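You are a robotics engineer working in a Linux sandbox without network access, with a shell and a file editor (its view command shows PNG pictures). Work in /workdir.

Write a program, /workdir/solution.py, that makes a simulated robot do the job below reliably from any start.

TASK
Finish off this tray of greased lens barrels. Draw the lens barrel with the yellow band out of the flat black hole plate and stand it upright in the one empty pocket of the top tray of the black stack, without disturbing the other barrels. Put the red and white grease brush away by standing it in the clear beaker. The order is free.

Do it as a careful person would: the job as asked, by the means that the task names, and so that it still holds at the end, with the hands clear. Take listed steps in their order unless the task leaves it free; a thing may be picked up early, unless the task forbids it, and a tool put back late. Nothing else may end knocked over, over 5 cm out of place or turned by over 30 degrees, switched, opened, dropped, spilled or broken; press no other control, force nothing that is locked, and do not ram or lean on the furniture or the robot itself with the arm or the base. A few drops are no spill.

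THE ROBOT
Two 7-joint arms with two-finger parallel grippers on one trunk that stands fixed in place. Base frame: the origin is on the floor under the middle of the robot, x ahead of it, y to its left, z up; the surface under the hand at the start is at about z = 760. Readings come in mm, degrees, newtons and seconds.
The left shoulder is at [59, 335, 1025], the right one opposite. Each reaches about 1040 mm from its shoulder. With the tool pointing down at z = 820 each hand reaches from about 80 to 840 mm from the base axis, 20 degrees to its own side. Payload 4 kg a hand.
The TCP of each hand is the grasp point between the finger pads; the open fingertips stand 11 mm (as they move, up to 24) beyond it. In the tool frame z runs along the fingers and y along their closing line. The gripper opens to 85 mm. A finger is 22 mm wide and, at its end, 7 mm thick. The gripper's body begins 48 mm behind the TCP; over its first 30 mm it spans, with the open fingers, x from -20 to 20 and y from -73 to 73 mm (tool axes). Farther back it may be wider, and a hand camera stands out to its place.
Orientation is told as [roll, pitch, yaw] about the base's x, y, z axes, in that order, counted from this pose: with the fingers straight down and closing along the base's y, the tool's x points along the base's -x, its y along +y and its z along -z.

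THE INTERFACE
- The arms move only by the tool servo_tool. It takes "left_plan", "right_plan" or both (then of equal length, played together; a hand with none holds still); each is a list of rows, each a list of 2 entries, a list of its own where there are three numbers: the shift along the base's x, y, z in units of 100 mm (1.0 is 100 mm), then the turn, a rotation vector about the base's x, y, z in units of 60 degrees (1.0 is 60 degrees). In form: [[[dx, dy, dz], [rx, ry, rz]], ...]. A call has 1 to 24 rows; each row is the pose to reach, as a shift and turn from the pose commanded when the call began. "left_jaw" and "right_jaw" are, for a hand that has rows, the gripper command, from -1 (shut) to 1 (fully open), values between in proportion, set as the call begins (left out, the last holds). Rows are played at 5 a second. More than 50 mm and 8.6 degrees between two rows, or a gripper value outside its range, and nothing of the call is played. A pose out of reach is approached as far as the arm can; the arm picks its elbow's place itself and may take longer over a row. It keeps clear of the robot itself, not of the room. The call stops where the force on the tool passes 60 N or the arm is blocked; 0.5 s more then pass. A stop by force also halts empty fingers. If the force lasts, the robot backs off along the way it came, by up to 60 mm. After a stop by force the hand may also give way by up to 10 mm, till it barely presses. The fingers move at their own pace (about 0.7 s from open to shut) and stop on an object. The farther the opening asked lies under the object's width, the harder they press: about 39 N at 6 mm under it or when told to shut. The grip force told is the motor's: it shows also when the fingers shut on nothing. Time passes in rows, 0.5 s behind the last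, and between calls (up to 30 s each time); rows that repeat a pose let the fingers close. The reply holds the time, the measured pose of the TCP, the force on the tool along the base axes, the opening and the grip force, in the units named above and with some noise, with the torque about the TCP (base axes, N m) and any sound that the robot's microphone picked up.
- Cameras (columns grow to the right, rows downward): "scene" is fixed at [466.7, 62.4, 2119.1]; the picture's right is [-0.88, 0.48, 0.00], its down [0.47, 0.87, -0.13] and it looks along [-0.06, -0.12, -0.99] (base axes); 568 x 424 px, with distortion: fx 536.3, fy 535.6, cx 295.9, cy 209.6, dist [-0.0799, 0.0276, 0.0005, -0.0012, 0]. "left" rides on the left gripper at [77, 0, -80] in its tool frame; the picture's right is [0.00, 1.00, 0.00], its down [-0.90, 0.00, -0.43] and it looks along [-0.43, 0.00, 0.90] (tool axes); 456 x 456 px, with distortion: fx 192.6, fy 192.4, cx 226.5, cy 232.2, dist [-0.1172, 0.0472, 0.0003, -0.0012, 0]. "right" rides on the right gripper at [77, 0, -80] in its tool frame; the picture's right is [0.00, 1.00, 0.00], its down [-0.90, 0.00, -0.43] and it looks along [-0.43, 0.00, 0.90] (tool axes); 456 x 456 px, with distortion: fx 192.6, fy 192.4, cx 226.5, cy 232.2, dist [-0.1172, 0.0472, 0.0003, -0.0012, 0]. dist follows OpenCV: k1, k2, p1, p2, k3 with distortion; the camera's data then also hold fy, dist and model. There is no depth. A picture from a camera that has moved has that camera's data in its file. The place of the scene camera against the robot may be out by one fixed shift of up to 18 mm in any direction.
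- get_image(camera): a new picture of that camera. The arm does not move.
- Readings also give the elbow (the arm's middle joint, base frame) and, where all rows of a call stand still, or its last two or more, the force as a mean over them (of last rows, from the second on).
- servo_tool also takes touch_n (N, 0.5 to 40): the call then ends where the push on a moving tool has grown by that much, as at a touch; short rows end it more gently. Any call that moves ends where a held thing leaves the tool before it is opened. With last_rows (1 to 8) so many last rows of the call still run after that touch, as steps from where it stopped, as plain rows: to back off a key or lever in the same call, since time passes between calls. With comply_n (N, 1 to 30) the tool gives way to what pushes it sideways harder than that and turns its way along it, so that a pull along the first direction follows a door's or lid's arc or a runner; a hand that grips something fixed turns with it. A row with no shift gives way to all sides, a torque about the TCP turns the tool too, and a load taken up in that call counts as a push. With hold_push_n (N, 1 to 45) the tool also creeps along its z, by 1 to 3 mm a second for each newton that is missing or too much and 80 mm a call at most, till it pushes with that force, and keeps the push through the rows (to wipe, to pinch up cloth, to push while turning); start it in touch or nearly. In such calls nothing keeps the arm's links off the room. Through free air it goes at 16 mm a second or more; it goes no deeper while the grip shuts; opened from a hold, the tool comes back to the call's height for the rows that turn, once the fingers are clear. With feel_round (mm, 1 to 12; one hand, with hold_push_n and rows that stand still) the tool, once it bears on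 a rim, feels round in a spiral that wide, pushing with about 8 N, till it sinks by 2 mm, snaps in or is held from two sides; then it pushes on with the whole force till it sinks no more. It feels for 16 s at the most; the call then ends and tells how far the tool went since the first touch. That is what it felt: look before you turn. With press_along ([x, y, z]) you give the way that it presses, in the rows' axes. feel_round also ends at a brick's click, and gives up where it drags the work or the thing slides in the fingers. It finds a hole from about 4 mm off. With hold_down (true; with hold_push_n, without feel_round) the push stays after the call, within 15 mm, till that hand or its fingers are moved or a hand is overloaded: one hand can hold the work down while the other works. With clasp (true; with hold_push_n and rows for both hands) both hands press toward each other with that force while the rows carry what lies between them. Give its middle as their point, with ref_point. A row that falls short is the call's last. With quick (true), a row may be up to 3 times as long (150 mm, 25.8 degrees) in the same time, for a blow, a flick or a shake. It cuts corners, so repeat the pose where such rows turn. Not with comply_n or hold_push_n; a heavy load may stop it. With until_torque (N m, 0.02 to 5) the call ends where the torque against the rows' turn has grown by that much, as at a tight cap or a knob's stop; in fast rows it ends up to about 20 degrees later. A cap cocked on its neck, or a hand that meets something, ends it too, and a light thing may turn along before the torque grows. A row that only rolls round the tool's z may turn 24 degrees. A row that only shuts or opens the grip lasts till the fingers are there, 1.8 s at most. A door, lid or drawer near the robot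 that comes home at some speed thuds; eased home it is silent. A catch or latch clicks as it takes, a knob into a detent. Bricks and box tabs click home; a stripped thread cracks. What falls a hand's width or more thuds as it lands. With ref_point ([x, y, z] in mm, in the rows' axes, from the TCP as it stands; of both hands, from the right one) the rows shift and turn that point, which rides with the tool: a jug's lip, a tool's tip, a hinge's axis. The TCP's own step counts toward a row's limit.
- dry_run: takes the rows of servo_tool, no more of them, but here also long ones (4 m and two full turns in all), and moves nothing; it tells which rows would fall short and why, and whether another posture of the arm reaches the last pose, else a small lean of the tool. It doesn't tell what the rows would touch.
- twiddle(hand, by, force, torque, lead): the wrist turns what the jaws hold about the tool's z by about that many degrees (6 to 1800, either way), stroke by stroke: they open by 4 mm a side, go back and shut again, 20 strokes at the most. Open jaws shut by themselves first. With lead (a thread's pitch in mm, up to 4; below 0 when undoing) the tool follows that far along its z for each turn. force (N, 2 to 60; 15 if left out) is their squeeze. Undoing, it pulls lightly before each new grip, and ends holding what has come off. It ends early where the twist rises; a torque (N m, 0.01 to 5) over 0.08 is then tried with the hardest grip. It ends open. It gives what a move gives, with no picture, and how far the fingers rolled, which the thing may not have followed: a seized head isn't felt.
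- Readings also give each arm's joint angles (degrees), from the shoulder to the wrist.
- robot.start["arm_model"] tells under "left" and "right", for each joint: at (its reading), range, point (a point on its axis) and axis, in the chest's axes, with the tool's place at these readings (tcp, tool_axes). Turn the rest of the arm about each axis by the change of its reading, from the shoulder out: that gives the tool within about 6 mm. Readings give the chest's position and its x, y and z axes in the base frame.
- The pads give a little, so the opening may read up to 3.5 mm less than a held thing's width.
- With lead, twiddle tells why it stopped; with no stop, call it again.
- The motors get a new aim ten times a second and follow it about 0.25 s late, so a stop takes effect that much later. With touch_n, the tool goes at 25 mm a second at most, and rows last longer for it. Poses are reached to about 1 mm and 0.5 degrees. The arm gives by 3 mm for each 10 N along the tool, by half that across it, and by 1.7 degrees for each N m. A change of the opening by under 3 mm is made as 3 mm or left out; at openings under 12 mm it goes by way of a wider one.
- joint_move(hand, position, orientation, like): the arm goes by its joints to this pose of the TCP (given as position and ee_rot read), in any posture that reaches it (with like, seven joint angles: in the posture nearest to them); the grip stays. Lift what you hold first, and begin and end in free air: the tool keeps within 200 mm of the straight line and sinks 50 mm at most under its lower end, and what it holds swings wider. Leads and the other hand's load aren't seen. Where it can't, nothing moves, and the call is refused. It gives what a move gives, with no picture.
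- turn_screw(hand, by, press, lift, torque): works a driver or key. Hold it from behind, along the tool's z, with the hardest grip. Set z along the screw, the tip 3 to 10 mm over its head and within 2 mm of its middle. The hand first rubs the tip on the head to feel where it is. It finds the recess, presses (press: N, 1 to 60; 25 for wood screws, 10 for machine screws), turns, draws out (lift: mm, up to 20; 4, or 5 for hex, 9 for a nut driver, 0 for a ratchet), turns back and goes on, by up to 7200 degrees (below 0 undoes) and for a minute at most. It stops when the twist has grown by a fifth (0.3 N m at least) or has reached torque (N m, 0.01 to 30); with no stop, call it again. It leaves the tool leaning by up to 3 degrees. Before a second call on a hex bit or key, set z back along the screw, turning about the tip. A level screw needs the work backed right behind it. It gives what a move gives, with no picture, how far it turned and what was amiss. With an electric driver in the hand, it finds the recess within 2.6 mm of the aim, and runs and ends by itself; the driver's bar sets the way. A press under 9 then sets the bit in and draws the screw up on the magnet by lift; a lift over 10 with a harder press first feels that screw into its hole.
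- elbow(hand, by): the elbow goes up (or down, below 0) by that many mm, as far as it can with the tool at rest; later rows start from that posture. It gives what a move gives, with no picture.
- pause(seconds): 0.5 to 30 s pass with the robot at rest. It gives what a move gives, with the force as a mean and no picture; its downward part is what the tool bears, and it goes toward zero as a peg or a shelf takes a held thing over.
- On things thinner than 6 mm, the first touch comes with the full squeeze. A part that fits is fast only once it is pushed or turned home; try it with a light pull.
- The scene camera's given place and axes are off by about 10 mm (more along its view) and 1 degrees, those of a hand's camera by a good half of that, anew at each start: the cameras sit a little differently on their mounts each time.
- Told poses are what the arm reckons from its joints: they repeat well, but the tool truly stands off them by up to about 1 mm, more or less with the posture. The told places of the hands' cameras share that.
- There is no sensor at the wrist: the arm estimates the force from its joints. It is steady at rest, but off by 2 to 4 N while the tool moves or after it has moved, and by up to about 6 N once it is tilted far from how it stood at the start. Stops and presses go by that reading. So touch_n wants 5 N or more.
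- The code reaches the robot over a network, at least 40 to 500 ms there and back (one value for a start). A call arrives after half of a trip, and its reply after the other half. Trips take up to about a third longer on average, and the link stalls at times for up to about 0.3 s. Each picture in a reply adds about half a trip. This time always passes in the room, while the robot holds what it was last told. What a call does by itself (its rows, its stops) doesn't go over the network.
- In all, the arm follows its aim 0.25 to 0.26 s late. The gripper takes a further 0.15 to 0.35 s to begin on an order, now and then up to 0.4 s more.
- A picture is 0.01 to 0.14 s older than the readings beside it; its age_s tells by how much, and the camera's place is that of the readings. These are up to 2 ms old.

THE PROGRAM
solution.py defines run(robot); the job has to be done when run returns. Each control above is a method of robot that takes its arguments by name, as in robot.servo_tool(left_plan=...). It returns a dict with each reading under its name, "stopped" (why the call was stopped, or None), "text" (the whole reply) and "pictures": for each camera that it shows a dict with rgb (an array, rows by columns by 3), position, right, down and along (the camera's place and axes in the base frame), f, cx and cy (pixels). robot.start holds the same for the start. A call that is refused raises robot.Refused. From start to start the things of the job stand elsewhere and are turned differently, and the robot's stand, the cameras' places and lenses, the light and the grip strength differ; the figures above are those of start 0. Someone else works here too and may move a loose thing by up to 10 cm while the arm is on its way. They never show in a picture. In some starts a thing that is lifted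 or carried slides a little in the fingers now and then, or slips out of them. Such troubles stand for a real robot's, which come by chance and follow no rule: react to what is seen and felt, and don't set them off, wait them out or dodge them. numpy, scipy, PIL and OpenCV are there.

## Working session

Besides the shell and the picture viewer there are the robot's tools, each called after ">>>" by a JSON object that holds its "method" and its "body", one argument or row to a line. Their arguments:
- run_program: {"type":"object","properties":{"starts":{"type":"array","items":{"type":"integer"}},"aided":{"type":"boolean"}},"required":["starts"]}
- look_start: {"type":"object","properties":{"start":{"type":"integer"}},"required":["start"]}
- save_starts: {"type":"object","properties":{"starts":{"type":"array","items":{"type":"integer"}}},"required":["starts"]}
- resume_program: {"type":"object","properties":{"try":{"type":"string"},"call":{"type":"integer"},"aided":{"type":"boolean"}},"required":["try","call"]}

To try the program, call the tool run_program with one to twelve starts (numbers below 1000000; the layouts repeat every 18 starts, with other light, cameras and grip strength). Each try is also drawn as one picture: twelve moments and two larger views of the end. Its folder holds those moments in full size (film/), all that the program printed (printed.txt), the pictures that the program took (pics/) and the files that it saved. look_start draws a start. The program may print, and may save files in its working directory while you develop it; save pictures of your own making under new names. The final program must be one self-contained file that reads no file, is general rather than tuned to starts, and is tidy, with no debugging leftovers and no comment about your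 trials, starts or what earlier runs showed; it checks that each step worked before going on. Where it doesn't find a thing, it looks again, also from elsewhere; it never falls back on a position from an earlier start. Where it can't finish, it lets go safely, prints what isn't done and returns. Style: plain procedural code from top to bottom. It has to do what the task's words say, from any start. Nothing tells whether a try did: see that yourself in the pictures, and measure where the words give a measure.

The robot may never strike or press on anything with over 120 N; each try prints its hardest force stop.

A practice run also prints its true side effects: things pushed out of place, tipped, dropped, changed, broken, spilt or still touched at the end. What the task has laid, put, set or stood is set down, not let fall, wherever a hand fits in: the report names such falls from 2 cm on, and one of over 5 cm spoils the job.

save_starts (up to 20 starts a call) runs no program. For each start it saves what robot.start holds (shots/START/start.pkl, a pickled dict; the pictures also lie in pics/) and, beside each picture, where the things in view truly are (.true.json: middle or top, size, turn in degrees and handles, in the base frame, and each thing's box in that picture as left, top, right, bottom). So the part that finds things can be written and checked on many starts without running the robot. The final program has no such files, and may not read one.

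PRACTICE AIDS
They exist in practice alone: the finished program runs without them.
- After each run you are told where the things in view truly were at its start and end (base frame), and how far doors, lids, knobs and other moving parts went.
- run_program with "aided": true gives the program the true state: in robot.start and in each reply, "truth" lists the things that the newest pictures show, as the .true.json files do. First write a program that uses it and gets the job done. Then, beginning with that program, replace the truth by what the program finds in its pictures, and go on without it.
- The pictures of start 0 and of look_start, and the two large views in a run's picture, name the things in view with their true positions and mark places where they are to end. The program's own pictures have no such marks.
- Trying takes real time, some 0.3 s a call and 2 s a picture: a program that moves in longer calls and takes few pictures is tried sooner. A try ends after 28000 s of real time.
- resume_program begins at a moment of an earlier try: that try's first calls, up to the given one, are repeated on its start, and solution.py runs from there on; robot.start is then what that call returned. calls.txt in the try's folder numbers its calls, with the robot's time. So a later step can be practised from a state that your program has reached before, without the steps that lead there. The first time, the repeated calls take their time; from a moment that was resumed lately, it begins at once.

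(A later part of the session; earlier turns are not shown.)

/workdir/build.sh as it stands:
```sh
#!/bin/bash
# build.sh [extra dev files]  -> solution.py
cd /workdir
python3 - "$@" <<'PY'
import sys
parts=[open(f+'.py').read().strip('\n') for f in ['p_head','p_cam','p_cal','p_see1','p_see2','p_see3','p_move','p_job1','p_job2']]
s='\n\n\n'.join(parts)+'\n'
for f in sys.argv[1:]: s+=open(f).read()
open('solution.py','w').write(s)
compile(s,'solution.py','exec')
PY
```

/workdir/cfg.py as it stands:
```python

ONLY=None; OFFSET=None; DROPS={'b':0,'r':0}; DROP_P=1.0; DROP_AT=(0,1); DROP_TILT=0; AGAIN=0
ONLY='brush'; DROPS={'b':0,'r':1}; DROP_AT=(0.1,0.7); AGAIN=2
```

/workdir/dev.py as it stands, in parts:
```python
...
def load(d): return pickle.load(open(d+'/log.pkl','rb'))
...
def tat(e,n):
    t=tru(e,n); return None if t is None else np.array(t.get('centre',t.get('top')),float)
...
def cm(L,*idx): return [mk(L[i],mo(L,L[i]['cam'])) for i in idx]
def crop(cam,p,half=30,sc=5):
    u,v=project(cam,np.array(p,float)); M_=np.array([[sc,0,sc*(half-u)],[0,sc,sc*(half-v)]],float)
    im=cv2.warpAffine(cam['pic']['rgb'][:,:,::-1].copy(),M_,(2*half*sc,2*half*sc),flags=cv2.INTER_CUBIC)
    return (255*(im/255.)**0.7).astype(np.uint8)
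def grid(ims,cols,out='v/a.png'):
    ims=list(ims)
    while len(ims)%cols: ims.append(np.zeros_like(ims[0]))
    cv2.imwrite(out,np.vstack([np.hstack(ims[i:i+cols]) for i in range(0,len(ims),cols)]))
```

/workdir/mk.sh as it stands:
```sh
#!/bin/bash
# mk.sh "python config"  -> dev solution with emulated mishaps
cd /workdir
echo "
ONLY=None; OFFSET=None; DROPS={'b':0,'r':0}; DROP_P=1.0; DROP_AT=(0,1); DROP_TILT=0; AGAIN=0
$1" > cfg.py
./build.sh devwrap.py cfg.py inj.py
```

>>> {"method": "run_program", "body": {
  "starts": [0,5,7,12,14,15],
  "aided": true
}}

```text
start 0: the program ran to its end; ended at 176 s after 79 calls; force stops 0; side effects: none; picture: runs/028_start0/film.png
truly, at the start (base frame, mm): sample lens barrel middle [434.0, 44.0, 790.0], turned -90.0 degrees; front right pocket top [438.0, 167.0, 854.0], turned -77.0 degrees; grease brush middle [384.0, -211.0, 764.0], turned 65.0 degrees; beaker top [700.0, -170.0, 764.0], turned -90.0 degrees; lens barrel middle [428.0, 211.0, 872.0], turned -90.0 degrees; lens barrel middle [483.0, 178.0, 872.0], turned -90.0 degrees; lens barrel middle [473.0, 222.0, 872.0], turned -90.0 degrees; lens barrel middle [418.0, 255.0, 872.0], turned -90.0 degrees; lens barrel middle [463.0, 265.0, 872.0], turned -90.0 degrees; lens barrel middle [528.0, 188.0, 872.0], turned -90.0 degrees; lens barrel middle [518.0, 232.0, 872.0], turned -90.0 degrees; lens barrel middle [408.0, 299.0, 872.0], turned -90.0 degrees; lens barrel middle [508.0, 276.0, 872.0], turned -90.0 degrees; lens barrel middle [453.0, 309.0, 872.0], turned -90.0 degrees; top blister tray middle [512.0, 253.0, 862.0], turned -77.0 degrees; greased lens barrel middle [572.0, 198.0, 872.0], turned -137.0 degrees
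truly, at the end (base frame, mm): sample lens barrel middle [434.0, 44.0, 790.0], turned -90.0 degrees; front right pocket top [438.0, 167.0, 854.0], turned -77.0 degrees; grease brush middle [723.0, -157.0, 854.0], turned 25.0 degrees; beaker top [700.0, -170.0, 764.0], turned -90.0 degrees; lens barrel middle [453.0, 309.0, 872.0], turned -90.0 degrees; lens barrel middle [498.0, 320.0, 872.0], turned -90.0 degrees; lens barrel middle [408.0, 299.0, 872.0], turned -90.0 degrees; greased lens barrel middle [542.0, 330.0, 872.0], turned -136.0 degrees; lens barrel middle [463.0, 265.0, 872.0], turned -90.0 degrees; lens barrel middle [508.0, 276.0, 872.0], turned -90.0 degrees; lens barrel middle [418.0, 255.0, 872.0], turned -90.0 degrees; greased lens barrel middle [587.0, 340.0, 872.0], turned 154.0 degrees; greased lens barrel middle [552.0, 286.0, 872.0], turned -128.0 degrees; top blister tray middle [512.0, 253.0, 862.0], turned -77.0 degrees; lens barrel middle [473.0, 222.0, 872.0], turned -90.0 degrees; greased lens barrel middle [597.0, 296.0, 872.0], turned -67.0 degrees
74 brush [ 391. -198.  765.] 65 0 [122, 0, 1, True] [ 0. -1. 21.]
83 drop at [ 732. -156.  994.] -> [644. -92. 775.] 70.0 137
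83 ['lower_brush'] emulated: the held thing left the tool
131 brush [650. -77. 777.] 70 6 [122, 0, 1, True] [ 1. -0. 20.]
t 176 pics 27 takes 0/2 pokes 0

start 5: the program ran to its end; ended at 229 s after 117 calls; force stops 0; side effects: none; picture: runs/028_start5/film.png
truly, at the start (base frame, mm): sample lens barrel middle [584.0, 94.0, 790.0], turned -90.0 degrees; front right pocket top [588.0, 217.0, 854.0], turned -77.0 degrees; grease brush middle [534.0, -161.0, 764.0], turned 65.0 degrees; beaker top [850.0, -120.0, 764.0], turned -90.0 degrees; lens barrel middle [578.0, 261.0, 872.0], turned -90.0 degrees; lens barrel middle [568.0, 305.0, 872.0], turned -90.0 degrees; lens barrel middle [558.0, 349.0, 872.0], turned -90.0 degrees; lens barrel middle [623.0, 272.0, 872.0], turned -90.0 degrees; lens barrel middle [633.0, 228.0, 872.0], turned -90.0 degrees; lens barrel middle [613.0, 315.0, 872.0], turned -90.0 degrees; folded white wipe middle [507.0, -91.0, 765.0], its own corners [[511.0, -29.0, 761.0], [504.0, -29.0, 762.0], [500.0, -31.0, 763.0], [511.0, -33.0, 764.0]], 28% lying open; lens barrel middle [603.0, 359.0, 872.0], turned -90.0 degrees; black mesh dust cover middle [562.0, -321.0, 794.0], its own corners [[497.0, -278.0, 762.0], [458.0, -376.0, 763.0], [656.0, -420.0, 765.0], [654.0, -228.0, 762.0]], 65% lying open; lens barrel middle [668.0, 282.0, 872.0], turned -90.0 degrees; lens barrel middle [534.0, 128.0, 790.0], turned -150.0 degrees; lens barrel middle [678.0, 238.0, 872.0], turned -90.0 degrees
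truly, at the end (base frame, mm): sample lens barrel middle [584.0, 94.0, 790.0], turned -90.0 degrees; front right pocket top [588.0, 217.0, 854.0], turned -77.0 degrees; grease brush middle [873.0, -107.0, 854.0], turned 25.0 degrees; beaker top [850.0, -120.0, 764.0], turned -90.0 degrees; lens barrel middle [558.0, 349.0, 872.0], turned -90.0 degrees; lens barrel middle [568.0, 305.0, 872.0], turned -90.0 degrees; lens barrel middle [603.0, 359.0, 872.0], turned -90.0 degrees; lens barrel middle [613.0, 315.0, 872.0], turned -90.0 degrees; lens barrel middle [578.0, 261.0, 872.0], turned -90.0 degrees; lens barrel middle [648.0, 370.0, 872.0], turned -90.0 degrees; clear tray cover middle [569.0, -559.0, 858.0], turned -100.0 degrees; lens barrel middle [623.0, 272.0, 872.0], turned -90.0 degrees; clear tray cover middle [569.0, -559.0, 850.0], turned -100.0 degrees; lens barrel middle [658.0, 326.0, 872.0], turned -90.0 degrees; clear tray cover middle [569.0, -559.0, 841.0], turned -100.0 degrees; clear tray cover middle [569.0, -558.0, 833.0], turned -100.0 degrees
truly, parts that move: loupe case lid turns from 0 (shut) to 100 (open) degrees: -0 at the start, -0 to -0 on the way, -0 at the end
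69 brush [ 540. -147.  766.] 65 -0 [122, 0, 1, True] [-0. -1. 20.]
77 drop at [ 848. -110.  995.] -> [777. -25. 776.] 68.0 45
77 ['lower_brush'] emulated: the held thing left the tool
124 brush [784. -10. 777.] 68 -2 [35, 40, 1, False] [66.  0. 71.]
187 brush [ 539. -152.  766.] 63 -0 [122, 0, 1, True] [-0. -1. 20.]
t 229 pics 36 takes 0/3 pokes 0

start 7: the program ran to its end; ended at 98 s after 50 calls; force stops 0; side effects: none; picture: runs/028_start7/film.png
truly, at the start (base frame, mm): sample lens barrel middle [534.0, 94.0, 790.0], turned -90.0 degrees; front right pocket top [538.0, 217.0, 854.0], turned -77.0 degrees; grease brush middle [484.0, -161.0, 764.0], turned 65.0 degrees; beaker top [873.0, -122.0, 764.0], turned -147.0 degrees; lens barrel middle [528.0, 261.0, 872.0], turned -90.0 degrees; lens barrel middle [518.0, 305.0, 872.0], turned -90.0 degrees; lens barrel middle [583.0, 228.0, 872.0], turned -90.0 degrees; lens barrel middle [573.0, 272.0, 872.0], turned -90.0 degrees; lens barrel middle [508.0, 349.0, 872.0], turned -90.0 degrees; lens barrel middle [563.0, 315.0, 872.0], turned -90.0 degrees; lens barrel middle [484.0, 128.0, 790.0], turned -150.0 degrees; lens barrel middle [628.0, 238.0, 872.0], turned -90.0 degrees; lens barrel middle [618.0, 282.0, 872.0], turned -90.0 degrees; lens barrel middle [553.0, 359.0, 872.0], turned -90.0 degrees; top blister tray middle [612.0, 303.0, 862.0], turned -77.0 degrees; lens barrel middle [608.0, 326.0, 872.0], turned -90.0 degrees
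truly, at the end (base frame, mm): sample lens barrel middle [534.0, 94.0, 790.0], turned -90.0 degrees; front right pocket top [538.0, 217.0, 854.0], turned -77.0 degrees; grease brush middle [898.0, -111.0, 854.0], turned 20.0 degrees; beaker top [873.0, -122.0, 764.0], turned -146.0 degrees; lens barrel middle [508.0, 349.0, 872.0], turned -90.0 degrees; lens barrel middle [553.0, 359.0, 872.0], turned -90.0 degrees; lens barrel middle [518.0, 305.0, 872.0], turned -90.0 degrees; lens barrel middle [563.0, 315.0, 872.0], turned -90.0 degrees; lens barrel middle [598.0, 370.0, 872.0], turned -90.0 degrees; lens barrel middle [528.0, 261.0, 872.0], turned -90.0 degrees; lens barrel middle [608.0, 326.0, 872.0], turned -90.0 degrees; lens barrel middle [573.0, 272.0, 872.0], turned -90.0 degrees; clear tray cover middle [519.0, -559.0, 858.0], turned -100.0 degrees; greased lens barrel middle [642.0, 380.0, 872.0], turned -136.0 degrees; clear tray cover middle [519.0, -559.0, 850.0], turned -100.0 degrees; top blister tray middle [612.0, 303.0, 862.0], turned -77.0 degrees
truly, parts that move: bench scale tare button slides from 0 (shut) to 2 (open) mm: -0 at the start, -0 to -0 on the way, -0 at the end
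61 brush [ 492. -146.  764.] 65 0 [122, 0, 1, True] [-0.  0. 21.]
68 drop at [ 905. -106.  968.] -> [ 898. -111.  854.] 20.0 58
68 ['lower_brush'] emulated: the held thing left the tool
87 [] right short
t 98 pics 18 takes 0/1 pokes 0

start 12: the program ran to its end; ended at 116 s after 50 calls; force stops 0; side effects: none; picture: runs/028_start12/film.png
truly, at the start (base frame, mm): sample lens barrel middle [534.0, 44.0, 790.0], turned -90.0 degrees; front right pocket top [538.0, 167.0, 854.0], turned -77.0 degrees; grease brush middle [484.0, -211.0, 764.0], turned 65.0 degrees; beaker top [858.0, -118.0, 764.0], turned -77.0 degrees; lens barrel middle [528.0, 211.0, 872.0], turned -90.0 degrees; lens barrel middle [583.0, 178.0, 872.0], turned -90.0 degrees; lens barrel middle [518.0, 255.0, 872.0], turned -90.0 degrees; lens barrel middle [573.0, 222.0, 872.0], turned -90.0 degrees; folded white wipe middle [457.0, -141.0, 765.0], its own corners [[461.0, -79.0, 761.0], [454.0, -79.0, 762.0], [450.0, -81.0, 763.0], [461.0, -83.0, 764.0]], 28% lying open; lens barrel middle [563.0, 265.0, 872.0], turned -90.0 degrees; lens barrel middle [508.0, 299.0, 872.0], turned -90.0 degrees; lens barrel middle [628.0, 188.0, 872.0], turned -90.0 degrees; lens barrel middle [618.0, 232.0, 872.0], turned -90.0 degrees; lens barrel middle [553.0, 309.0, 872.0], turned -90.0 degrees; lens barrel middle [608.0, 276.0, 872.0], turned -90.0 degrees; top blister tray middle [612.0, 253.0, 862.0], turned -77.0 degrees
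truly, at the end (base frame, mm): sample lens barrel middle [534.0, 44.0, 790.0], turned -90.0 degrees; front right pocket top [538.0, 167.0, 854.0], turned -77.0 degrees; grease brush middle [881.0, -106.0, 855.0], turned 23.0 degrees; beaker top [858.0, -118.0, 764.0], turned -77.0 degrees; lens barrel middle [508.0, 299.0, 872.0], turned -90.0 degrees; lens barrel middle [553.0, 309.0, 872.0], turned -90.0 degrees; lens barrel middle [518.0, 255.0, 872.0], turned -90.0 degrees; lens barrel middle [598.0, 320.0, 872.0], turned -90.0 degrees; lens barrel middle [563.0, 265.0, 872.0], turned -90.0 degrees; lens barrel middle [608.0, 276.0, 872.0], turned -90.0 degrees; lens barrel middle [528.0, 211.0, 872.0], turned -90.0 degrees; greased lens barrel middle [642.0, 330.0, 872.0], turned -136.0 degrees; lens barrel middle [573.0, 222.0, 872.0], turned -90.0 degrees; black mesh dust cover middle [512.0, -371.0, 794.0], its own corners [[447.0, -328.0, 762.0], [408.0, -426.0, 763.0], [606.0, -470.0, 765.0], [604.0, -278.0, 762.0]], 65% lying open; top blister tray middle [612.0, 253.0, 862.0], turned -77.0 degrees; clear tray cover middle [519.0, -609.0, 858.0], turned -100.0 degrees
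truly, parts that move: bench scale tare button slides from 0 (shut) to 2 (open) mm: -0 at the start, -0 to -0 on the way, -0 at the end
74 brush [ 490. -195.  765.] 65 0 [122, 0, 1, True] [-0.  0. 20.]
84 drop at [ 868. -106.  895.] -> [ 881. -106.  855.] 23.0 58
84 ['lower_brush'] emulated: the held thing left the tool
t 116 pics 18 takes 0/1 pokes 0

start 14: the program ran to its end; ended at 204 s after 109 calls; force stops 0; side effects: none; picture: runs/028_start14/film.png
truly, at the start (base frame, mm): sample lens barrel middle [434.0, 94.0, 790.0], turned -90.0 degrees; front right pocket top [438.0, 217.0, 854.0], turned -77.0 degrees; grease brush middle [384.0, -161.0, 764.0], turned 65.0 degrees; beaker top [751.0, -130.0, 764.0], turned -52.0 degrees; lens barrel middle [428.0, 261.0, 872.0], turned -90.0 degrees; lens barrel middle [483.0, 228.0, 872.0], turned -90.0 degrees; lens barrel middle [473.0, 272.0, 872.0], turned -90.0 degrees; lens barrel middle [418.0, 305.0, 872.0], turned -90.0 degrees; lens barrel middle [463.0, 315.0, 872.0], turned -90.0 degrees; lens barrel middle [528.0, 238.0, 872.0], turned -90.0 degrees; lens barrel middle [408.0, 349.0, 872.0], turned -90.0 degrees; lens barrel middle [518.0, 282.0, 872.0], turned -90.0 degrees; lens barrel middle [453.0, 359.0, 872.0], turned -90.0 degrees; lens barrel middle [508.0, 326.0, 872.0], turned -90.0 degrees; top blister tray middle [512.0, 303.0, 862.0], turned -77.0 degrees; greased lens barrel middle [572.0, 248.0, 872.0], turned -137.0 degrees
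truly, at the end (base frame, mm): sample lens barrel middle [434.0, 94.0, 790.0], turned -90.0 degrees; front right pocket top [438.0, 217.0, 854.0], turned -77.0 degrees; grease brush middle [772.0, -114.0, 855.0], turned 26.0 degrees; beaker top [751.0, -130.0, 764.0], turned -52.0 degrees; lens barrel middle [453.0, 359.0, 872.0], turned -90.0 degrees; lens barrel middle [498.0, 370.0, 872.0], turned -90.0 degrees; lens barrel middle [408.0, 349.0, 872.0], turned -90.0 degrees; lens barrel middle [463.0, 315.0, 872.0], turned -90.0 degrees; lens barrel middle [508.0, 326.0, 872.0], turned -90.0 degrees; greased lens barrel middle [542.0, 380.0, 872.0], turned -136.0 degrees; lens barrel middle [418.0, 305.0, 872.0], turned -90.0 degrees; greased lens barrel middle [552.0, 336.0, 872.0], turned -128.0 degrees; lens barrel middle [473.0, 272.0, 872.0], turned -90.0 degrees; top blister tray middle [512.0, 303.0, 862.0], turned -77.0 degrees; lens barrel middle [518.0, 282.0, 872.0], turned -90.0 degrees; greased lens barrel middle [587.0, 390.0, 872.0], turned 154.0 degrees
truly, parts that move: loupe case lid turns from 0 (shut) to 100 (open) degrees: -0 at the start, -0 to -0 on the way, -0 at the end; bench scale tare button slides from 0 (shut) to 2 (open) mm: -0 at the start, -0 to -0 on the way, -0 at the end
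60 brush [ 392. -147.  764.] 65 0 [122, 0, 1, True] [-0.  0. 22.]
67 drop at [ 744. -118.  995.] -> [713. -77. 770.] 39.0 106
67 ['lower_brush'] emulated: the held thing left the tool
105 brush [728. -67. 773.] 39 4 [35, 0, 1, False] [87. -0. 18.]
163 brush [ 390. -147.  765.] 65 1 [122, 0, 1, True] [-1. -0. 21.]
t 204 pics 36 takes 0/3 pokes 0

start 15: the program ran to its end; ended at 98 s after 50 calls; force stops 0; side effects: none; picture: runs/028_start15/film.png
truly, at the start (base frame, mm): sample lens barrel middle [484.0, 44.0, 790.0], turned -90.0 degrees; front right pocket top [488.0, 167.0, 854.0], turned -77.0 degrees; grease brush middle [434.0, -211.0, 764.0], turned 65.0 degrees; beaker top [750.0, -170.0, 764.0], turned -90.0 degrees; lens barrel middle [478.0, 211.0, 872.0], turned -90.0 degrees; lens barrel middle [468.0, 255.0, 872.0], turned -90.0 degrees; lens barrel middle [523.0, 222.0, 872.0], turned -90.0 degrees; lens barrel middle [533.0, 178.0, 872.0], turned -90.0 degrees; lens barrel middle [458.0, 299.0, 872.0], turned -90.0 degrees; lens barrel middle [513.0, 266.0, 872.0], turned -90.0 degrees; lens barrel middle [503.0, 309.0, 872.0], turned -90.0 degrees; lens barrel middle [568.0, 232.0, 872.0], turned -90.0 degrees; lens barrel middle [578.0, 188.0, 872.0], turned -90.0 degrees; lens barrel middle [558.0, 276.0, 872.0], turned -90.0 degrees; top blister tray middle [562.0, 254.0, 862.0], turned -77.0 degrees; lens barrel middle [548.0, 320.0, 872.0], turned -90.0 degrees
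truly, at the end (base frame, mm): sample lens barrel middle [484.0, 44.0, 790.0], turned -90.0 degrees; front right pocket top [488.0, 167.0, 854.0], turned -77.0 degrees; grease brush middle [773.0, -157.0, 854.0], turned 30.0 degrees; beaker top [750.0, -170.0, 764.0], turned -90.0 degrees; lens barrel middle [458.0, 299.0, 872.0], turned -90.0 degrees; lens barrel middle [503.0, 309.0, 872.0], turned -90.0 degrees; lens barrel middle [548.0, 320.0, 872.0], turned -90.0 degrees; lens barrel middle [468.0, 255.0, 872.0], turned -90.0 degrees; lens barrel middle [513.0, 266.0, 872.0], turned -90.0 degrees; greased lens barrel middle [592.0, 330.0, 872.0], turned -136.0 degrees; lens barrel middle [558.0, 276.0, 872.0], turned -90.0 degrees; greased lens barrel middle [602.0, 286.0, 872.0], turned -128.0 degrees; lens barrel middle [478.0, 211.0, 872.0], turned -90.0 degrees; lens barrel middle [523.0, 222.0, 872.0], turned -90.0 degrees; greased lens barrel middle [637.0, 340.0, 872.0], turned 155.0 degrees; top blister tray middle [562.0, 254.0, 862.0], turned -77.0 degrees
61 brush [ 441. -196.  765.] 65 0 [122, 0, 1, True] [-1. -1. 20.]
69 drop at [ 772. -158.  927.] -> [ 773. -157.  854.] 30.0 60
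69 ['lower_brush'] emulated: the held thing left the tool
t 98 pics 18 takes 0/1 pokes 0
```

```bash
cd /workdir && ./mk.sh "ONLY='brush'; DROPS={'b':0,'r':1}; DROP_AT=(0.0,0.4); AGAIN=2"
```

```text
(no output)
```

>>> {"method": "run_program", "body": {
  "starts": [1,3,7,10,12,16],
  "aided": true
}}

```text
start 1: the program ran to its end; ended at 224 s after 110 calls; force stops 0; side effects: none; picture: runs/029_start1/film.png
truly, at the start (base frame, mm): sample lens barrel middle [484.0, 44.0, 790.0], turned -90.0 degrees; front right pocket top [488.0, 167.0, 854.0], turned -77.0 degrees; grease brush middle [434.0, -211.0, 764.0], turned 65.0 degrees; beaker top [750.0, -170.0, 764.0], turned -90.0 degrees; lens barrel middle [478.0, 211.0, 872.0], turned -90.0 degrees; lens barrel middle [468.0, 255.0, 872.0], turned -90.0 degrees; lens barrel middle [533.0, 178.0, 872.0], turned -90.0 degrees; lens barrel middle [523.0, 222.0, 872.0], turned -90.0 degrees; lens barrel middle [513.0, 265.0, 872.0], turned -90.0 degrees; lens barrel middle [458.0, 299.0, 872.0], turned -90.0 degrees; lens barrel middle [578.0, 188.0, 872.0], turned -90.0 degrees; lens barrel middle [568.0, 232.0, 872.0], turned -90.0 degrees; lens barrel middle [503.0, 309.0, 872.0], turned -90.0 degrees; lens barrel middle [558.0, 276.0, 872.0], turned -90.0 degrees; top blister tray middle [562.0, 253.0, 862.0], turned -77.0 degrees; lens barrel middle [548.0, 320.0, 872.0], turned -90.0 degrees
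truly, at the end (base frame, mm): sample lens barrel middle [484.0, 44.0, 790.0], turned -90.0 degrees; front right pocket top [488.0, 167.0, 854.0], turned -77.0 degrees; grease brush middle [773.0, -157.0, 855.0], turned 23.0 degrees; beaker top [750.0, -170.0, 764.0], turned -90.0 degrees; lens barrel middle [458.0, 299.0, 872.0], turned -90.0 degrees; lens barrel middle [503.0, 309.0, 872.0], turned -90.0 degrees; lens barrel middle [548.0, 320.0, 872.0], turned -90.0 degrees; lens barrel middle [468.0, 255.0, 872.0], turned -90.0 degrees; lens barrel middle [513.0, 265.0, 872.0], turned -90.0 degrees; lens barrel middle [558.0, 276.0, 872.0], turned -90.0 degrees; greased lens barrel middle [602.0, 286.0, 872.0], turned -128.0 degrees; lens barrel middle [478.0, 211.0, 872.0], turned -90.0 degrees; lens barrel middle [523.0, 222.0, 872.0], turned -90.0 degrees; top blister tray middle [562.0, 253.0, 862.0], turned -77.0 degrees; lens barrel middle [568.0, 232.0, 872.0], turned -90.0 degrees; black mesh dust cover middle [462.0, -371.0, 793.0], its own corners [[397.0, -328.0, 762.0], [359.0, -434.0, 763.0], [556.0, -470.0, 765.0], [554.0, -278.0, 762.0]], 66% lying open
truly, parts that move: loupe case lid turns from 0 (shut) to 100 (open) degrees: -0 at the start, -0 to -0 on the way, -0 at the end
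68 brush [ 440. -196.  765.] 65 0 [122, 0, 1, True] [-0.  0. 19.]
76 drop at [ 781. -154.  994.] -> [ 669. -102.  772.] 23.0 127
76 ['lower_brush'] emulated: the held thing left the tool
118 brush [682. -95. 772.] 23 4 [122, 15, 1, True] [ 1. -0. 22.]
183 brush [ 439. -195.  765.] 65 0 [122, 0, 1, True] [ 0.  0. 20.]
t 224 pics 37 takes 0/3 pokes 0

start 3: the program ran to its end; ended at 496 s after 342 calls; force stops 0; side effects: none; picture: runs/029_start3/film.png
truly, at the start (base frame, mm): sample lens barrel middle [484.0, 44.0, 790.0], turned -90.0 degrees; front right pocket top [488.0, 167.0, 854.0], turned -77.0 degrees; grease brush middle [434.0, -211.0, 764.0], turned 65.0 degrees; beaker top [803.0, -165.0, 764.0], turned 170.0 degrees; lens barrel middle [478.0, 211.0, 872.0], turned -90.0 degrees; lens barrel middle [533.0, 178.0, 872.0], turned -90.0 degrees; lens barrel middle [523.0, 222.0, 872.0], turned -90.0 degrees; lens barrel middle [468.0, 255.0, 872.0], turned -90.0 degrees; lens barrel middle [578.0, 188.0, 872.0], turned -90.0 degrees; lens barrel middle [513.0, 265.0, 872.0], turned -90.0 degrees; lens barrel middle [568.0, 232.0, 872.0], turned -90.0 degrees; lens barrel middle [458.0, 299.0, 872.0], turned -90.0 degrees; top blister tray middle [562.0, 253.0, 862.0], turned -77.0 degrees; greased lens barrel middle [622.0, 198.0, 872.0], turned -137.0 degrees; lens barrel middle [558.0, 276.0, 872.0], turned -90.0 degrees; lens barrel middle [503.0, 309.0, 872.0], turned -90.0 degrees
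truly, at the end (base frame, mm): sample lens barrel middle [484.0, 44.0, 790.0], turned -90.0 degrees; front right pocket top [488.0, 167.0, 854.0], turned -77.0 degrees; grease brush middle [811.0, -93.0, 764.0], turned -6.0 degrees; beaker top [803.0, -165.0, 764.0], turned 170.0 degrees; lens barrel middle [458.0, 299.0, 872.0], turned -90.0 degrees; lens barrel middle [503.0, 309.0, 872.0], turned -90.0 degrees; lens barrel middle [548.0, 320.0, 872.0], turned -90.0 degrees; lens barrel middle [468.0, 255.0, 872.0], turned -90.0 degrees; lens barrel middle [513.0, 265.0, 872.0], turned -90.0 degrees; greased lens barrel middle [592.0, 330.0, 872.0], turned -136.0 degrees; lens barrel middle [558.0, 276.0, 872.0], turned -90.0 degrees; greased lens barrel middle [602.0, 286.0, 872.0], turned -128.0 degrees; lens barrel middle [478.0, 211.0, 872.0], turned -90.0 degrees; lens barrel middle [523.0, 222.0, 872.0], turned -90.0 degrees; greased lens barrel middle [637.0, 340.0, 872.0], turned 154.0 degrees; top blister tray middle [562.0, 253.0, 862.0], turned -77.0 degrees
truly, parts that move: bench scale tare button slides from 0 (shut) to 2 (open) mm: -0 at the start, -0 to -0 on the way, -0 at the end
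63 brush [ 441. -197.  766.] 65 0 [122, 0, 1, True] [-0. -1. 20.]
70 drop at [ 837. -152.  968.] -> [811. -93. 764.] -6.0 44
70 ['lower_brush'] emulated: the held thing left the tool
108 brush [828. -95. 763.] -5 -1 [35, 22, 1, False] None
153 brush [828. -95. 762.] -6 -1 [35, 22, 1, False] None
197 brush [828. -95. 763.] -6 -1 [70, 40, 1, False] None
241 brush [828. -95. 764.] -6 -1 [70, 40, 1, False] None
285 brush [828. -95. 763.] -6 -0 [35, 40, 1, False] None
330 brush [828. -95. 762.] -6 -1 [35, 40, 1, False] None
374 brush [828. -95. 763.] -6 -1 [35, 40, 1, False] None
419 brush [828. -95. 763.] -6 -1 [35, 40, 1, False] None
463 brush [828. -95. 763.] -6 -1 [35, 40, 1, False] None
Not done: the brush is not in the beaker; every attempt failed.
t 496 pics 93 takes 0/10 pokes 0

start 7: the program ran to its end; ended at 96 s after 66 calls; force stops 0; side effects: brush was dropped, not set down; picture: runs/029_start7/film.png
truly, at the start (base frame, mm): sample lens barrel middle [534.0, 94.0, 790.0], turned -90.0 degrees; front right pocket top [538.0, 217.0, 854.0], turned -77.0 degrees; grease brush middle [484.0, -161.0, 764.0], turned 65.0 degrees; beaker top [873.0, -122.0, 764.0], turned -147.0 degrees; lens barrel middle [528.0, 261.0, 872.0], turned -90.0 degrees; lens barrel middle [518.0, 305.0, 872.0], turned -90.0 degrees; lens barrel middle [583.0, 228.0, 872.0], turned -90.0 degrees; lens barrel middle [573.0, 272.0, 872.0], turned -90.0 degrees; lens barrel middle [508.0, 349.0, 872.0], turned -90.0 degrees; lens barrel middle [563.0, 315.0, 872.0], turned -90.0 degrees; lens barrel middle [484.0, 128.0, 790.0], turned -150.0 degrees; lens barrel middle [628.0, 238.0, 872.0], turned -90.0 degrees; lens barrel middle [618.0, 282.0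, 872.0], turned -90.0 degrees; lens barrel middle [553.0, 359.0, 872.0], turned -90.0 degrees; top blister tray middle [612.0, 303.0, 862.0], turned -77.0 degrees; lens barrel middle [608.0, 326.0, 872.0], turned -90.0 degrees
truly, at the end (base frame, mm): sample lens barrel middle [534.0, 94.0, 790.0], turned -90.0 degrees; front right pocket top [538.0, 217.0, 854.0], turned -77.0 degrees; grease brush middle [871.0, -57.0, 764.0], turned 34.0 degrees; beaker top [873.0, -122.0, 764.0], turned -147.0 degrees; lens barrel middle [508.0, 349.0, 872.0], turned -90.0 degrees; lens barrel middle [553.0, 359.0, 872.0], turned -90.0 degrees; lens barrel middle [518.0, 305.0, 872.0], turned -90.0 degrees; lens barrel middle [563.0, 315.0, 872.0], turned -90.0 degrees; lens barrel middle [598.0, 370.0, 872.0], turned -90.0 degrees; lens barrel middle [528.0, 261.0, 872.0], turned -90.0 degrees; lens barrel middle [608.0, 326.0, 872.0], turned -90.0 degrees; lens barrel middle [573.0, 272.0, 872.0], turned -90.0 degrees; clear tray cover middle [519.0, -559.0, 858.0], turned -100.0 degrees; greased lens barrel middle [642.0, 380.0, 872.0], turned -136.0 degrees; clear tray cover middle [519.0, -559.0, 850.0], turned -100.0 degrees; top blister tray middle [612.0, 303.0, 862.0], turned -77.0 degrees
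truly, parts that move: bench scale tare button slides from 0 (shut) to 2 (open) mm: -0 at the start, -0 to -0 on the way, -0 at the end
61 brush [ 492. -146.  764.] 65 0 [122, 0, 1, True] [ 0. -0. 21.]
67 drop at [ 864. -111.  995.] -> [871. -57. 764.] 34.0 180
67 ['lower_brush'] emulated: the held thing left the tool
Not done: the brush is not in the beaker; it lies where the hand can't take it.
t 95 pics 21 takes 0/1 pokes 0

start 10: the program ran to its end; ended at 238 s after 134 calls; force stops 0; side effects: none; picture: runs/029_start10/film.png
truly, at the start (base frame, mm): sample lens barrel middle [484.0, 44.0, 790.0], turned -90.0 degrees; front right pocket top [488.0, 167.0, 854.0], turned -77.0 degrees; grease brush middle [434.0, -211.0, 764.0], turned 65.0 degrees; beaker top [750.0, -170.0, 764.0], turned -90.0 degrees; lens barrel middle [478.0, 211.0, 872.0], turned -90.0 degrees; lens barrel middle [533.0, 178.0, 872.0], turned -90.0 degrees; lens barrel middle [468.0, 255.0, 872.0], turned -90.0 degrees; lens barrel middle [523.0, 222.0, 872.0], turned -90.0 degrees; lens barrel middle [513.0, 266.0, 872.0], turned -90.0 degrees; lens barrel middle [578.0, 188.0, 872.0], turned -90.0 degrees; lens barrel middle [458.0, 299.0, 872.0], turned -90.0 degrees; lens barrel middle [568.0, 232.0, 872.0], turned -90.0 degrees; lens barrel middle [503.0, 309.0, 872.0], turned -90.0 degrees; lens barrel middle [558.0, 276.0, 872.0], turned -90.0 degrees; top blister tray middle [562.0, 254.0, 862.0], turned -77.0 degrees; greased lens barrel middle [622.0, 198.0, 872.0], turned -137.0 degrees
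truly, at the end (base frame, mm): sample lens barrel middle [484.0, 44.0, 790.0], turned -90.0 degrees; front right pocket top [488.0, 167.0, 854.0], turned -77.0 degrees; grease brush middle [773.0, -157.0, 854.0], turned 25.0 degrees; beaker top [750.0, -170.0, 764.0], turned -90.0 degrees; lens barrel middle [458.0, 299.0, 872.0], turned -90.0 degrees; lens barrel middle [503.0, 309.0, 872.0], turned -90.0 degrees; lens barrel middle [548.0, 320.0, 872.0], turned -90.0 degrees; lens barrel middle [468.0, 255.0, 872.0], turned -90.0 degrees; lens barrel middle [513.0, 266.0, 872.0], turned -90.0 degrees; greased lens barrel middle [592.0, 330.0, 872.0], turned -136.0 degrees; lens barrel middle [558.0, 276.0, 872.0], turned -90.0 degrees; greased lens barrel middle [602.0, 286.0, 872.0], turned -128.0 degrees; lens barrel middle [478.0, 211.0, 872.0], turned -90.0 degrees; lens barrel middle [523.0, 222.0, 872.0], turned -90.0 degrees; top blister tray middle [562.0, 254.0, 862.0], turned -77.0 degrees; lens barrel middle [568.0, 232.0, 872.0], turned -90.0 degrees
truly, parts that move: bench scale tare button slides from 0 (shut) to 2 (open) mm: -0 at the start, -0 to -0 on the way, -0 at the end; loupe case lid turns from 0 (shut) to 100 (open) degrees: -0 at the start, -0 to -0 on the way, -0 at the end
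59 brush [ 441. -196.  764.] 65 0 [122, 0, 1, True] [-1.  0. 21.]
66 drop at [ 782. -154.  969.] -> [ 786. -218.  764.] 45.0 135
66 ['lower_brush'] emulated: the held thing left the tool
104 brush [ 798. -205.  763.] 45 -1 [35, 0, 1, False] [87. -0. 20.]
106 ['stand_brush'] stopped in row 4 (right hand): the held thing left the tool; the commanded pose 
107 ['stand_brush'] right short
144 brush [ 788. -211.  763.] 46 -1 [35, 0, 1, False] [87.  0. 20.]
201 brush [ 441. -196.  765.] 65 0 [122, 0, 1, True] [-0. -0. 21.]
t 238 pics 44 takes 0/4 pokes 0

start 12: the program ran to its end; ended at 186 s after 81 calls; force stops 0; side effects: none; picture: runs/029_start12/film.png
truly, at the start (base frame, mm): sample lens barrel middle [534.0, 44.0, 790.0], turned -90.0 degrees; front right pocket top [538.0, 167.0, 854.0], turned -77.0 degrees; grease brush middle [484.0, -211.0, 764.0], turned 65.0 degrees; beaker top [858.0, -118.0, 764.0], turned -77.0 degrees; lens barrel middle [528.0, 211.0, 872.0], turned -90.0 degrees; lens barrel middle [583.0, 178.0, 872.0], turned -90.0 degrees; lens barrel middle [518.0, 255.0, 872.0], turned -90.0 degrees; lens barrel middle [573.0, 222.0, 872.0], turned -90.0 degrees; folded white wipe middle [457.0, -141.0, 765.0], its own corners [[461.0, -79.0, 761.0], [454.0, -79.0, 762.0], [450.0, -81.0, 763.0], [461.0, -83.0, 764.0]], 28% lying open; lens barrel middle [563.0, 265.0, 872.0], turned -90.0 degrees; lens barrel middle [508.0, 299.0, 872.0], turned -90.0 degrees; lens barrel middle [628.0, 188.0, 872.0], turned -90.0 degrees; lens barrel middle [618.0, 232.0, 872.0], turned -90.0 degrees; lens barrel middle [553.0, 309.0, 872.0], turned -90.0 degrees; lens barrel middle [608.0, 276.0, 872.0], turned -90.0 degrees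; top blister tray middle [612.0, 253.0, 862.0], turned -77.0 degrees
truly, at the end (base frame, mm): sample lens barrel middle [534.0, 44.0, 790.0], turned -90.0 degrees; front right pocket top [538.0, 167.0, 854.0], turned -77.0 degrees; grease brush middle [879.0, -102.0, 855.0], turned 26.0 degrees; beaker top [858.0, -118.0, 764.0], turned -77.0 degrees; lens barrel middle [508.0, 299.0, 872.0], turned -90.0 degrees; lens barrel middle [553.0, 309.0, 872.0], turned -90.0 degrees; lens barrel middle [518.0, 255.0, 872.0], turned -90.0 degrees; lens barrel middle [598.0, 320.0, 872.0], turned -90.0 degrees; lens barrel middle [563.0, 265.0, 872.0], turned -90.0 degrees; lens barrel middle [608.0, 276.0, 872.0], turned -90.0 degrees; lens barrel middle [528.0, 211.0, 872.0], turned -90.0 degrees; greased lens barrel middle [642.0, 330.0, 872.0], turned -136.0 degrees; lens barrel middle [573.0, 222.0, 872.0], turned -90.0 degrees; black mesh dust cover middle [512.0, -371.0, 794.0], its own corners [[447.0, -328.0, 762.0], [408.0, -426.0, 763.0], [606.0, -470.0, 765.0], [604.0, -278.0, 762.0]], 65% lying open; clear tray cover middle [519.0, -609.0, 858.0], turned -100.0 degrees; top blister tray middle [612.0, 253.0, 862.0], turned -77.0 degrees
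truly, parts that move: bench scale tare button slides from 0 (shut) to 2 (open) mm: -0 at the start, -0 to -0 on the way, -0 at the end
75 brush [ 490. -195.  765.] 65 0 [122, 0, 1, True] [ 0. -1. 20.]
83 drop at [ 889. -102.  994.] -> [739. -51. 776.] 84.0 180
83 ['lower_brush'] emulated: the held thing left the tool
136 brush [740. -32. 776.] 84 -1 [122, 15, 1, True] [-1.  0. 22.]
t 186 pics 27 takes 0/2 pokes 0

start 16: the program ran to its end; ended at 105 s after 85 calls; force stops 0; side effects: none; picture: runs/029_start16/film.png
truly, at the start (base frame, mm): sample lens barrel middle [484.0, 44.0, 790.0], turned -90.0 degrees; front right pocket top [488.0, 167.0, 854.0], turned -77.0 degrees; grease brush middle [434.0, -211.0, 764.0], turned 65.0 degrees; beaker top [763.0, -129.0, 764.0], turned -65.0 degrees; lens barrel middle [478.0, 211.0, 872.0], turned -90.0 degrees; lens barrel middle [533.0, 178.0, 872.0], turned -90.0 degrees; lens barrel middle [523.0, 222.0, 872.0], turned -90.0 degrees; lens barrel middle [468.0, 255.0, 872.0], turned -90.0 degrees; lens barrel middle [578.0, 188.0, 872.0], turned -90.0 degrees; lens barrel middle [513.0, 265.0, 872.0], turned -90.0 degrees; lens barrel middle [568.0, 232.0, 872.0], turned -90.0 degrees; lens barrel middle [458.0, 299.0, 872.0], turned -90.0 degrees; top blister tray middle [562.0, 253.0, 862.0], turned -77.0 degrees; lens barrel middle [558.0, 276.0, 872.0], turned -90.0 degrees; lens barrel middle [503.0, 309.0, 872.0], turned -90.0 degrees; greased lens barrel middle [622.0, 198.0, 872.0], turned -137.0 degrees
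truly, at the end (base frame, mm): sample lens barrel middle [484.0, 44.0, 790.0], turned -90.0 degrees; front right pocket top [488.0, 167.0, 854.0], turned -77.0 degrees; grease brush middle [842.0, -117.0, 825.0], turned 8.0 degrees; beaker top [763.0, -129.0, 764.0], turned -65.0 degrees; lens barrel middle [458.0, 299.0, 872.0], turned -90.0 degrees; lens barrel middle [503.0, 309.0, 872.0], turned -90.0 degrees; lens barrel middle [548.0, 320.0, 872.0], turned -90.0 degrees; lens barrel middle [468.0, 255.0, 872.0], turned -90.0 degrees; lens barrel middle [513.0, 265.0, 872.0], turned -90.0 degrees; greased lens barrel middle [592.0, 330.0, 872.0], turned -136.0 degrees; lens barrel middle [558.0, 276.0, 872.0], turned -90.0 degrees; greased lens barrel middle [602.0, 286.0, 872.0], turned -128.0 degrees; lens barrel middle [478.0, 211.0, 872.0], turned -90.0 degrees; lens barrel middle [523.0, 222.0, 872.0], turned -90.0 degrees; greased lens barrel middle [637.0, 340.0, 872.0], turned 154.0 degrees; top blister tray middle [562.0, 253.0, 862.0], turned -77.0 degrees
64 brush [ 441. -198.  765.] 65 0 [122, 0, 1, True] [ 0. -0. 20.]
71 drop at [ 794. -114.  967.] -> [ 842. -117.  825.] 8.0 142
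71 ['lower_brush'] emulated: the held thing left the tool
Not done: the brush is not in the beaker; it lies where the hand can't take it.
t 100 pics 21 takes 0/1 pokes 0
```

```bash
cd /workdir; awk '/> take_brush/{c++} c==2' runs/029_start3/log.txt | head -16 | cut -c1-230; echo; awk '/> take_brush/{c++} c==4' runs/029_start3/log.txt | head -14 | cut -c1-230; echo;  awk '/> take_brush/{c++} c==7' runs/029_start3/log.txt | head -14 | cut -c1-230; echo; awk '/> take_brush/{c++} c==2' runs/029_start1/log.txt | sed -n 12,34p | cut -c1-230
```

```text
  97.8 > take_brush
 103.6    r 21 [687.9 -81.8 904.5] [  0.2  20.9 174.6] gap 20.0 0.2 F [1.  1.  0.7] [ 38  45  24  71  -8  48 -25]  
 103.6    pic 21 right take_brush
 103.6  = fit_brush [[829.66, -95.25, 762.74], [1.0, -0.1, -0.02], 0.78]
 103.6  = shows_brush True
 105.3    r 4 [722.  -84.3 820.3] [  0.   20.7 174.4] gap 20.0 0.1 F [ 0.1  0.  -0.1] [ 35  55  21  68 -10  41 -24]  
 105.3    pic 22 right take_brush
 105.3  = fit_brush [[829.76, -95.45, 762.74], [0.99, -0.1, -0.02], 0.79]
 105.3  = shows_brush True
 108.5    r 17 [731.2 -85.9 798.5] [ -0.1  20.7 174.4] gap 20.0 0.1 F [ 1.  -0.8  1.1] [ 34  58  20  66 -11  40 -24] stopped in row 12 (right hand): the force on the tool changed by as much as was asked; the 
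 108.5  = take_brush  None cpu 0.13
 108.5 > let_go
 108.5  = let_go  None cpu 0.00
 111.3    r 7 [ 730.6  -85.8 1038.1] [ -0.2  21.1 174.4] gap 20.0 0.1 F [0.2 1.4 0.1] [ 32  46  22  44  -8  73 -24]  
 120.3   J r [ 450.  -400.  1099.8] [  0.   -0.1 -50. ] [-12  11  -2  84   0  85 140] 
 123.9    r 11 [ 775.6 -221.2  979.6] [   0.1   38.  -112.5] gap 20.0 0.1 F [ 0.9 -1.7  0.8] [ -7  53  -4  47 -35  71  82]  

 185.3 > take_brush
 191.6    r 22 [683.  -80.5 913.5] [  0.1  39.3 174.4] gap 20.0 0.1 F [1.6 1.2 0.9] [ 60  45  47  92 -24  21 -18]  
 192.6    r 2 [681.9 -80.7 880.1] [  0.1  39.3 174.4] gap 20.0 0.1 F [2.5 1.2 0.8] [ 58  48  44  94 -25  16 -18]  
 192.6    pic 37 right take_brush
 192.6  = fit_brush [[829.7, -95.11, 763.1], [0.99, -0.1, -0.01], 0.78]
 192.6  = shows_brush True
 194.5    r 4 [740.7 -87.  809.3] [  0.   38.8 174.2] gap 20.0 0.0 F [2.  0.4 1.5] [ 48  58  37  84 -27  14 -16]  
 194.5    pic 38 right take_brush
 194.5  = fit_brush [[828.93, -94.93, 763.1], [1.0, -0.1, -0.01], 0.8]
 194.5  = shows_brush True
 197.1    r 17 [751.3 -85.9 797.7] [  0.   39.2 174.3] gap 20.0 0.0 F [1.4 1.3 0.7] [ 47  60  36  82 -27  13 -16] stopped in row 9 (right hand): the force on the tool changed by as much as was asked; the  
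 197.1  = take_brush  None cpu 0.15
 197.1 > let_go
 197.1  = let_go  None cpu 0.00

 317.9 > take_brush
 324.5    r 22 [647.3 -77.1 912.9] [  0.2  39.7 174.4] gap 20.0 0.1 F [1.1 0.6 1.2] [ 64  43  48  98 -19  17 -23]  
 325.5    r 2 [646.6 -77.5 878.9] [  0.   39.2 174.2] gap 20.0 0.0 F [ 0.6  1.7 -0.2] [ 62  45  44 100 -21  13 -23]  
 325.5    pic 61 right take_brush
 325.5  = fit_brush [[831.06, -95.31, 762.32], [0.99, -0.1, -0.01], 0.78]
 325.5  = shows_brush True
 327.2    r 4 [707.3 -82.4 809.7] [  0.   39.1 174.2] gap 20.0 0.1 F [ 1.   0.3 -0.6] [ 51  55  36  91 -22   9 -22]  
 327.2    pic 62 right take_brush
 327.2  = fit_brush [[830.8, -95.42, 762.32], [0.99, -0.1, -0.01], 0.8]
 327.2  = shows_brush True
 329.8    r 17 [717.1 -83.8 797.7] [  0.1  39.6 174.4] gap 20.0 0.0 F [0.9 0.7 1.8] [ 50  57  35  89 -22   8 -22] stopped in row 8 (right hand): the force on the tool changed by as much as was asked; the  
 329.8  = take_brush  None cpu 0.13
 329.8 > let_go
 329.8  = let_go  None cpu 0.00

 118.1  = take_brush  [[0.51, -0.31, 22.04], [0.97, -0.0, 0.26]] cpu 0.09
 118.1 > carry_brush
 121.5    r 13 [ 670.1 -148.3  990.1] [  -0.1   49.3 -136.2] gap 8.3 21.1 F [ 1.1 -0.8 -0.4] [-27  36 -45 100 -25  13  64]  
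 121.5       T grease brush [674.0, -147.0, 968.0] 44.0 125
 121.5    pic 23 right carry_brush
 121.5  = measure_ring (854.0, 'light') [[748.13, -168.31, 854.0], 0.03] cpu 0.01
 121.5  = carry_brush  False cpu 0.04
 125.4    r 14 [ 436.9 -200.5  809.5] [   0.2   15.3 -114.9] gap 8.3 21.3 F [ 0.7 -0.1  0.1] [-10  33 -25 124   3  17  51]  
 125.4       T grease brush [434.0, -210.0, 789.0] 65.0 134
 125.4 > let_go
 127.6    r 14 [ 436.9 -200.8  786.6] [   0.2   15.3 -114.9] gap 8.3 21.0 F [1.2 0.8 1.1] [ -8  36 -23 124   4  13  51] stopped in row 8 (right hand): the force on the tool changed by as much as was asked; the  
 127.6       T grease brush [434.0, -210.0, 766.0] 65.0 134
 128.8    r 1 [ 436.8 -200.8  786.6] [   0.2   15.3 -114.9] gap 20.5 0.0 F [1.5 0.6 0.6] [ -8  36 -23 124   4  13  51]  
 128.8       T grease brush [434.0, -210.0, 764.0] 65.0 135
 128.8  = let_go  None cpu 0.01
 131.0    r 7 [ 437.2 -200.6 1039.9] [   0.2   15.4 -114.9] gap 20.5 0.0 F [ 0.1 -0.3 -0.8] [-21   9 -35 102  -8  61  55]  
 136.2   J r [ 450.2 -399.9 1099.6] [ -0.2   0.1 -50.2] [-16  12  -7  83   2  85 139] 
 138.3    r 7 [ 405.3 -177.7  980.4] [  0.2 -18.3 -35.2] gap 20.5 0.1 F [ 0.3 -0.3  0.7] [ 17  11 -24 112  27  56  90]  
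 138.3    pic 24 right stand_brush
 140.8    r 7 [ 430.9 -162.8  979.4] [ -0.2 -17.6 -80.4] gap 20.5 0.1 F [-1.3  0.   0. ] [ 27  23 -13  94  21  74  53]  
 140.8    pic 25 right stand_brush
 143.7    r 9 [ 397.5 -304.8  980.9] [   0.2   29.9 -110.3] gap 20.5 0.0 F [ 0.2 -0.2  1.9] [-25   8  -2 120 -35  59 113]  
 143.7    pic 26 right stand_brush
```

```bash
cd /workdir && cat > t_v.py <<'PY'
from dev import *
ims=[]
for d,idx in [('runs/029_start3',(15,16,17,22)),('runs/029_start7',(15,16,17,19)),('runs/029_start16',(15,16,17,19)),('runs/029_start1',(15,16,17,23))]:
    L=load(d)
    for i in idx:
        c=cm(L,i)[0]; p=tat(L[i],'grease brush'); 
        if p is None: p=tat(L[i],'beaker')
        ims.append(crop(c,p,80,2) if i!=23 else cv2.resize(c['pic']['rgb'][:,:,::-1],(320,320)))
grid(ims,4)
PY
python3 t_v.py
```

```text
(no output)
```

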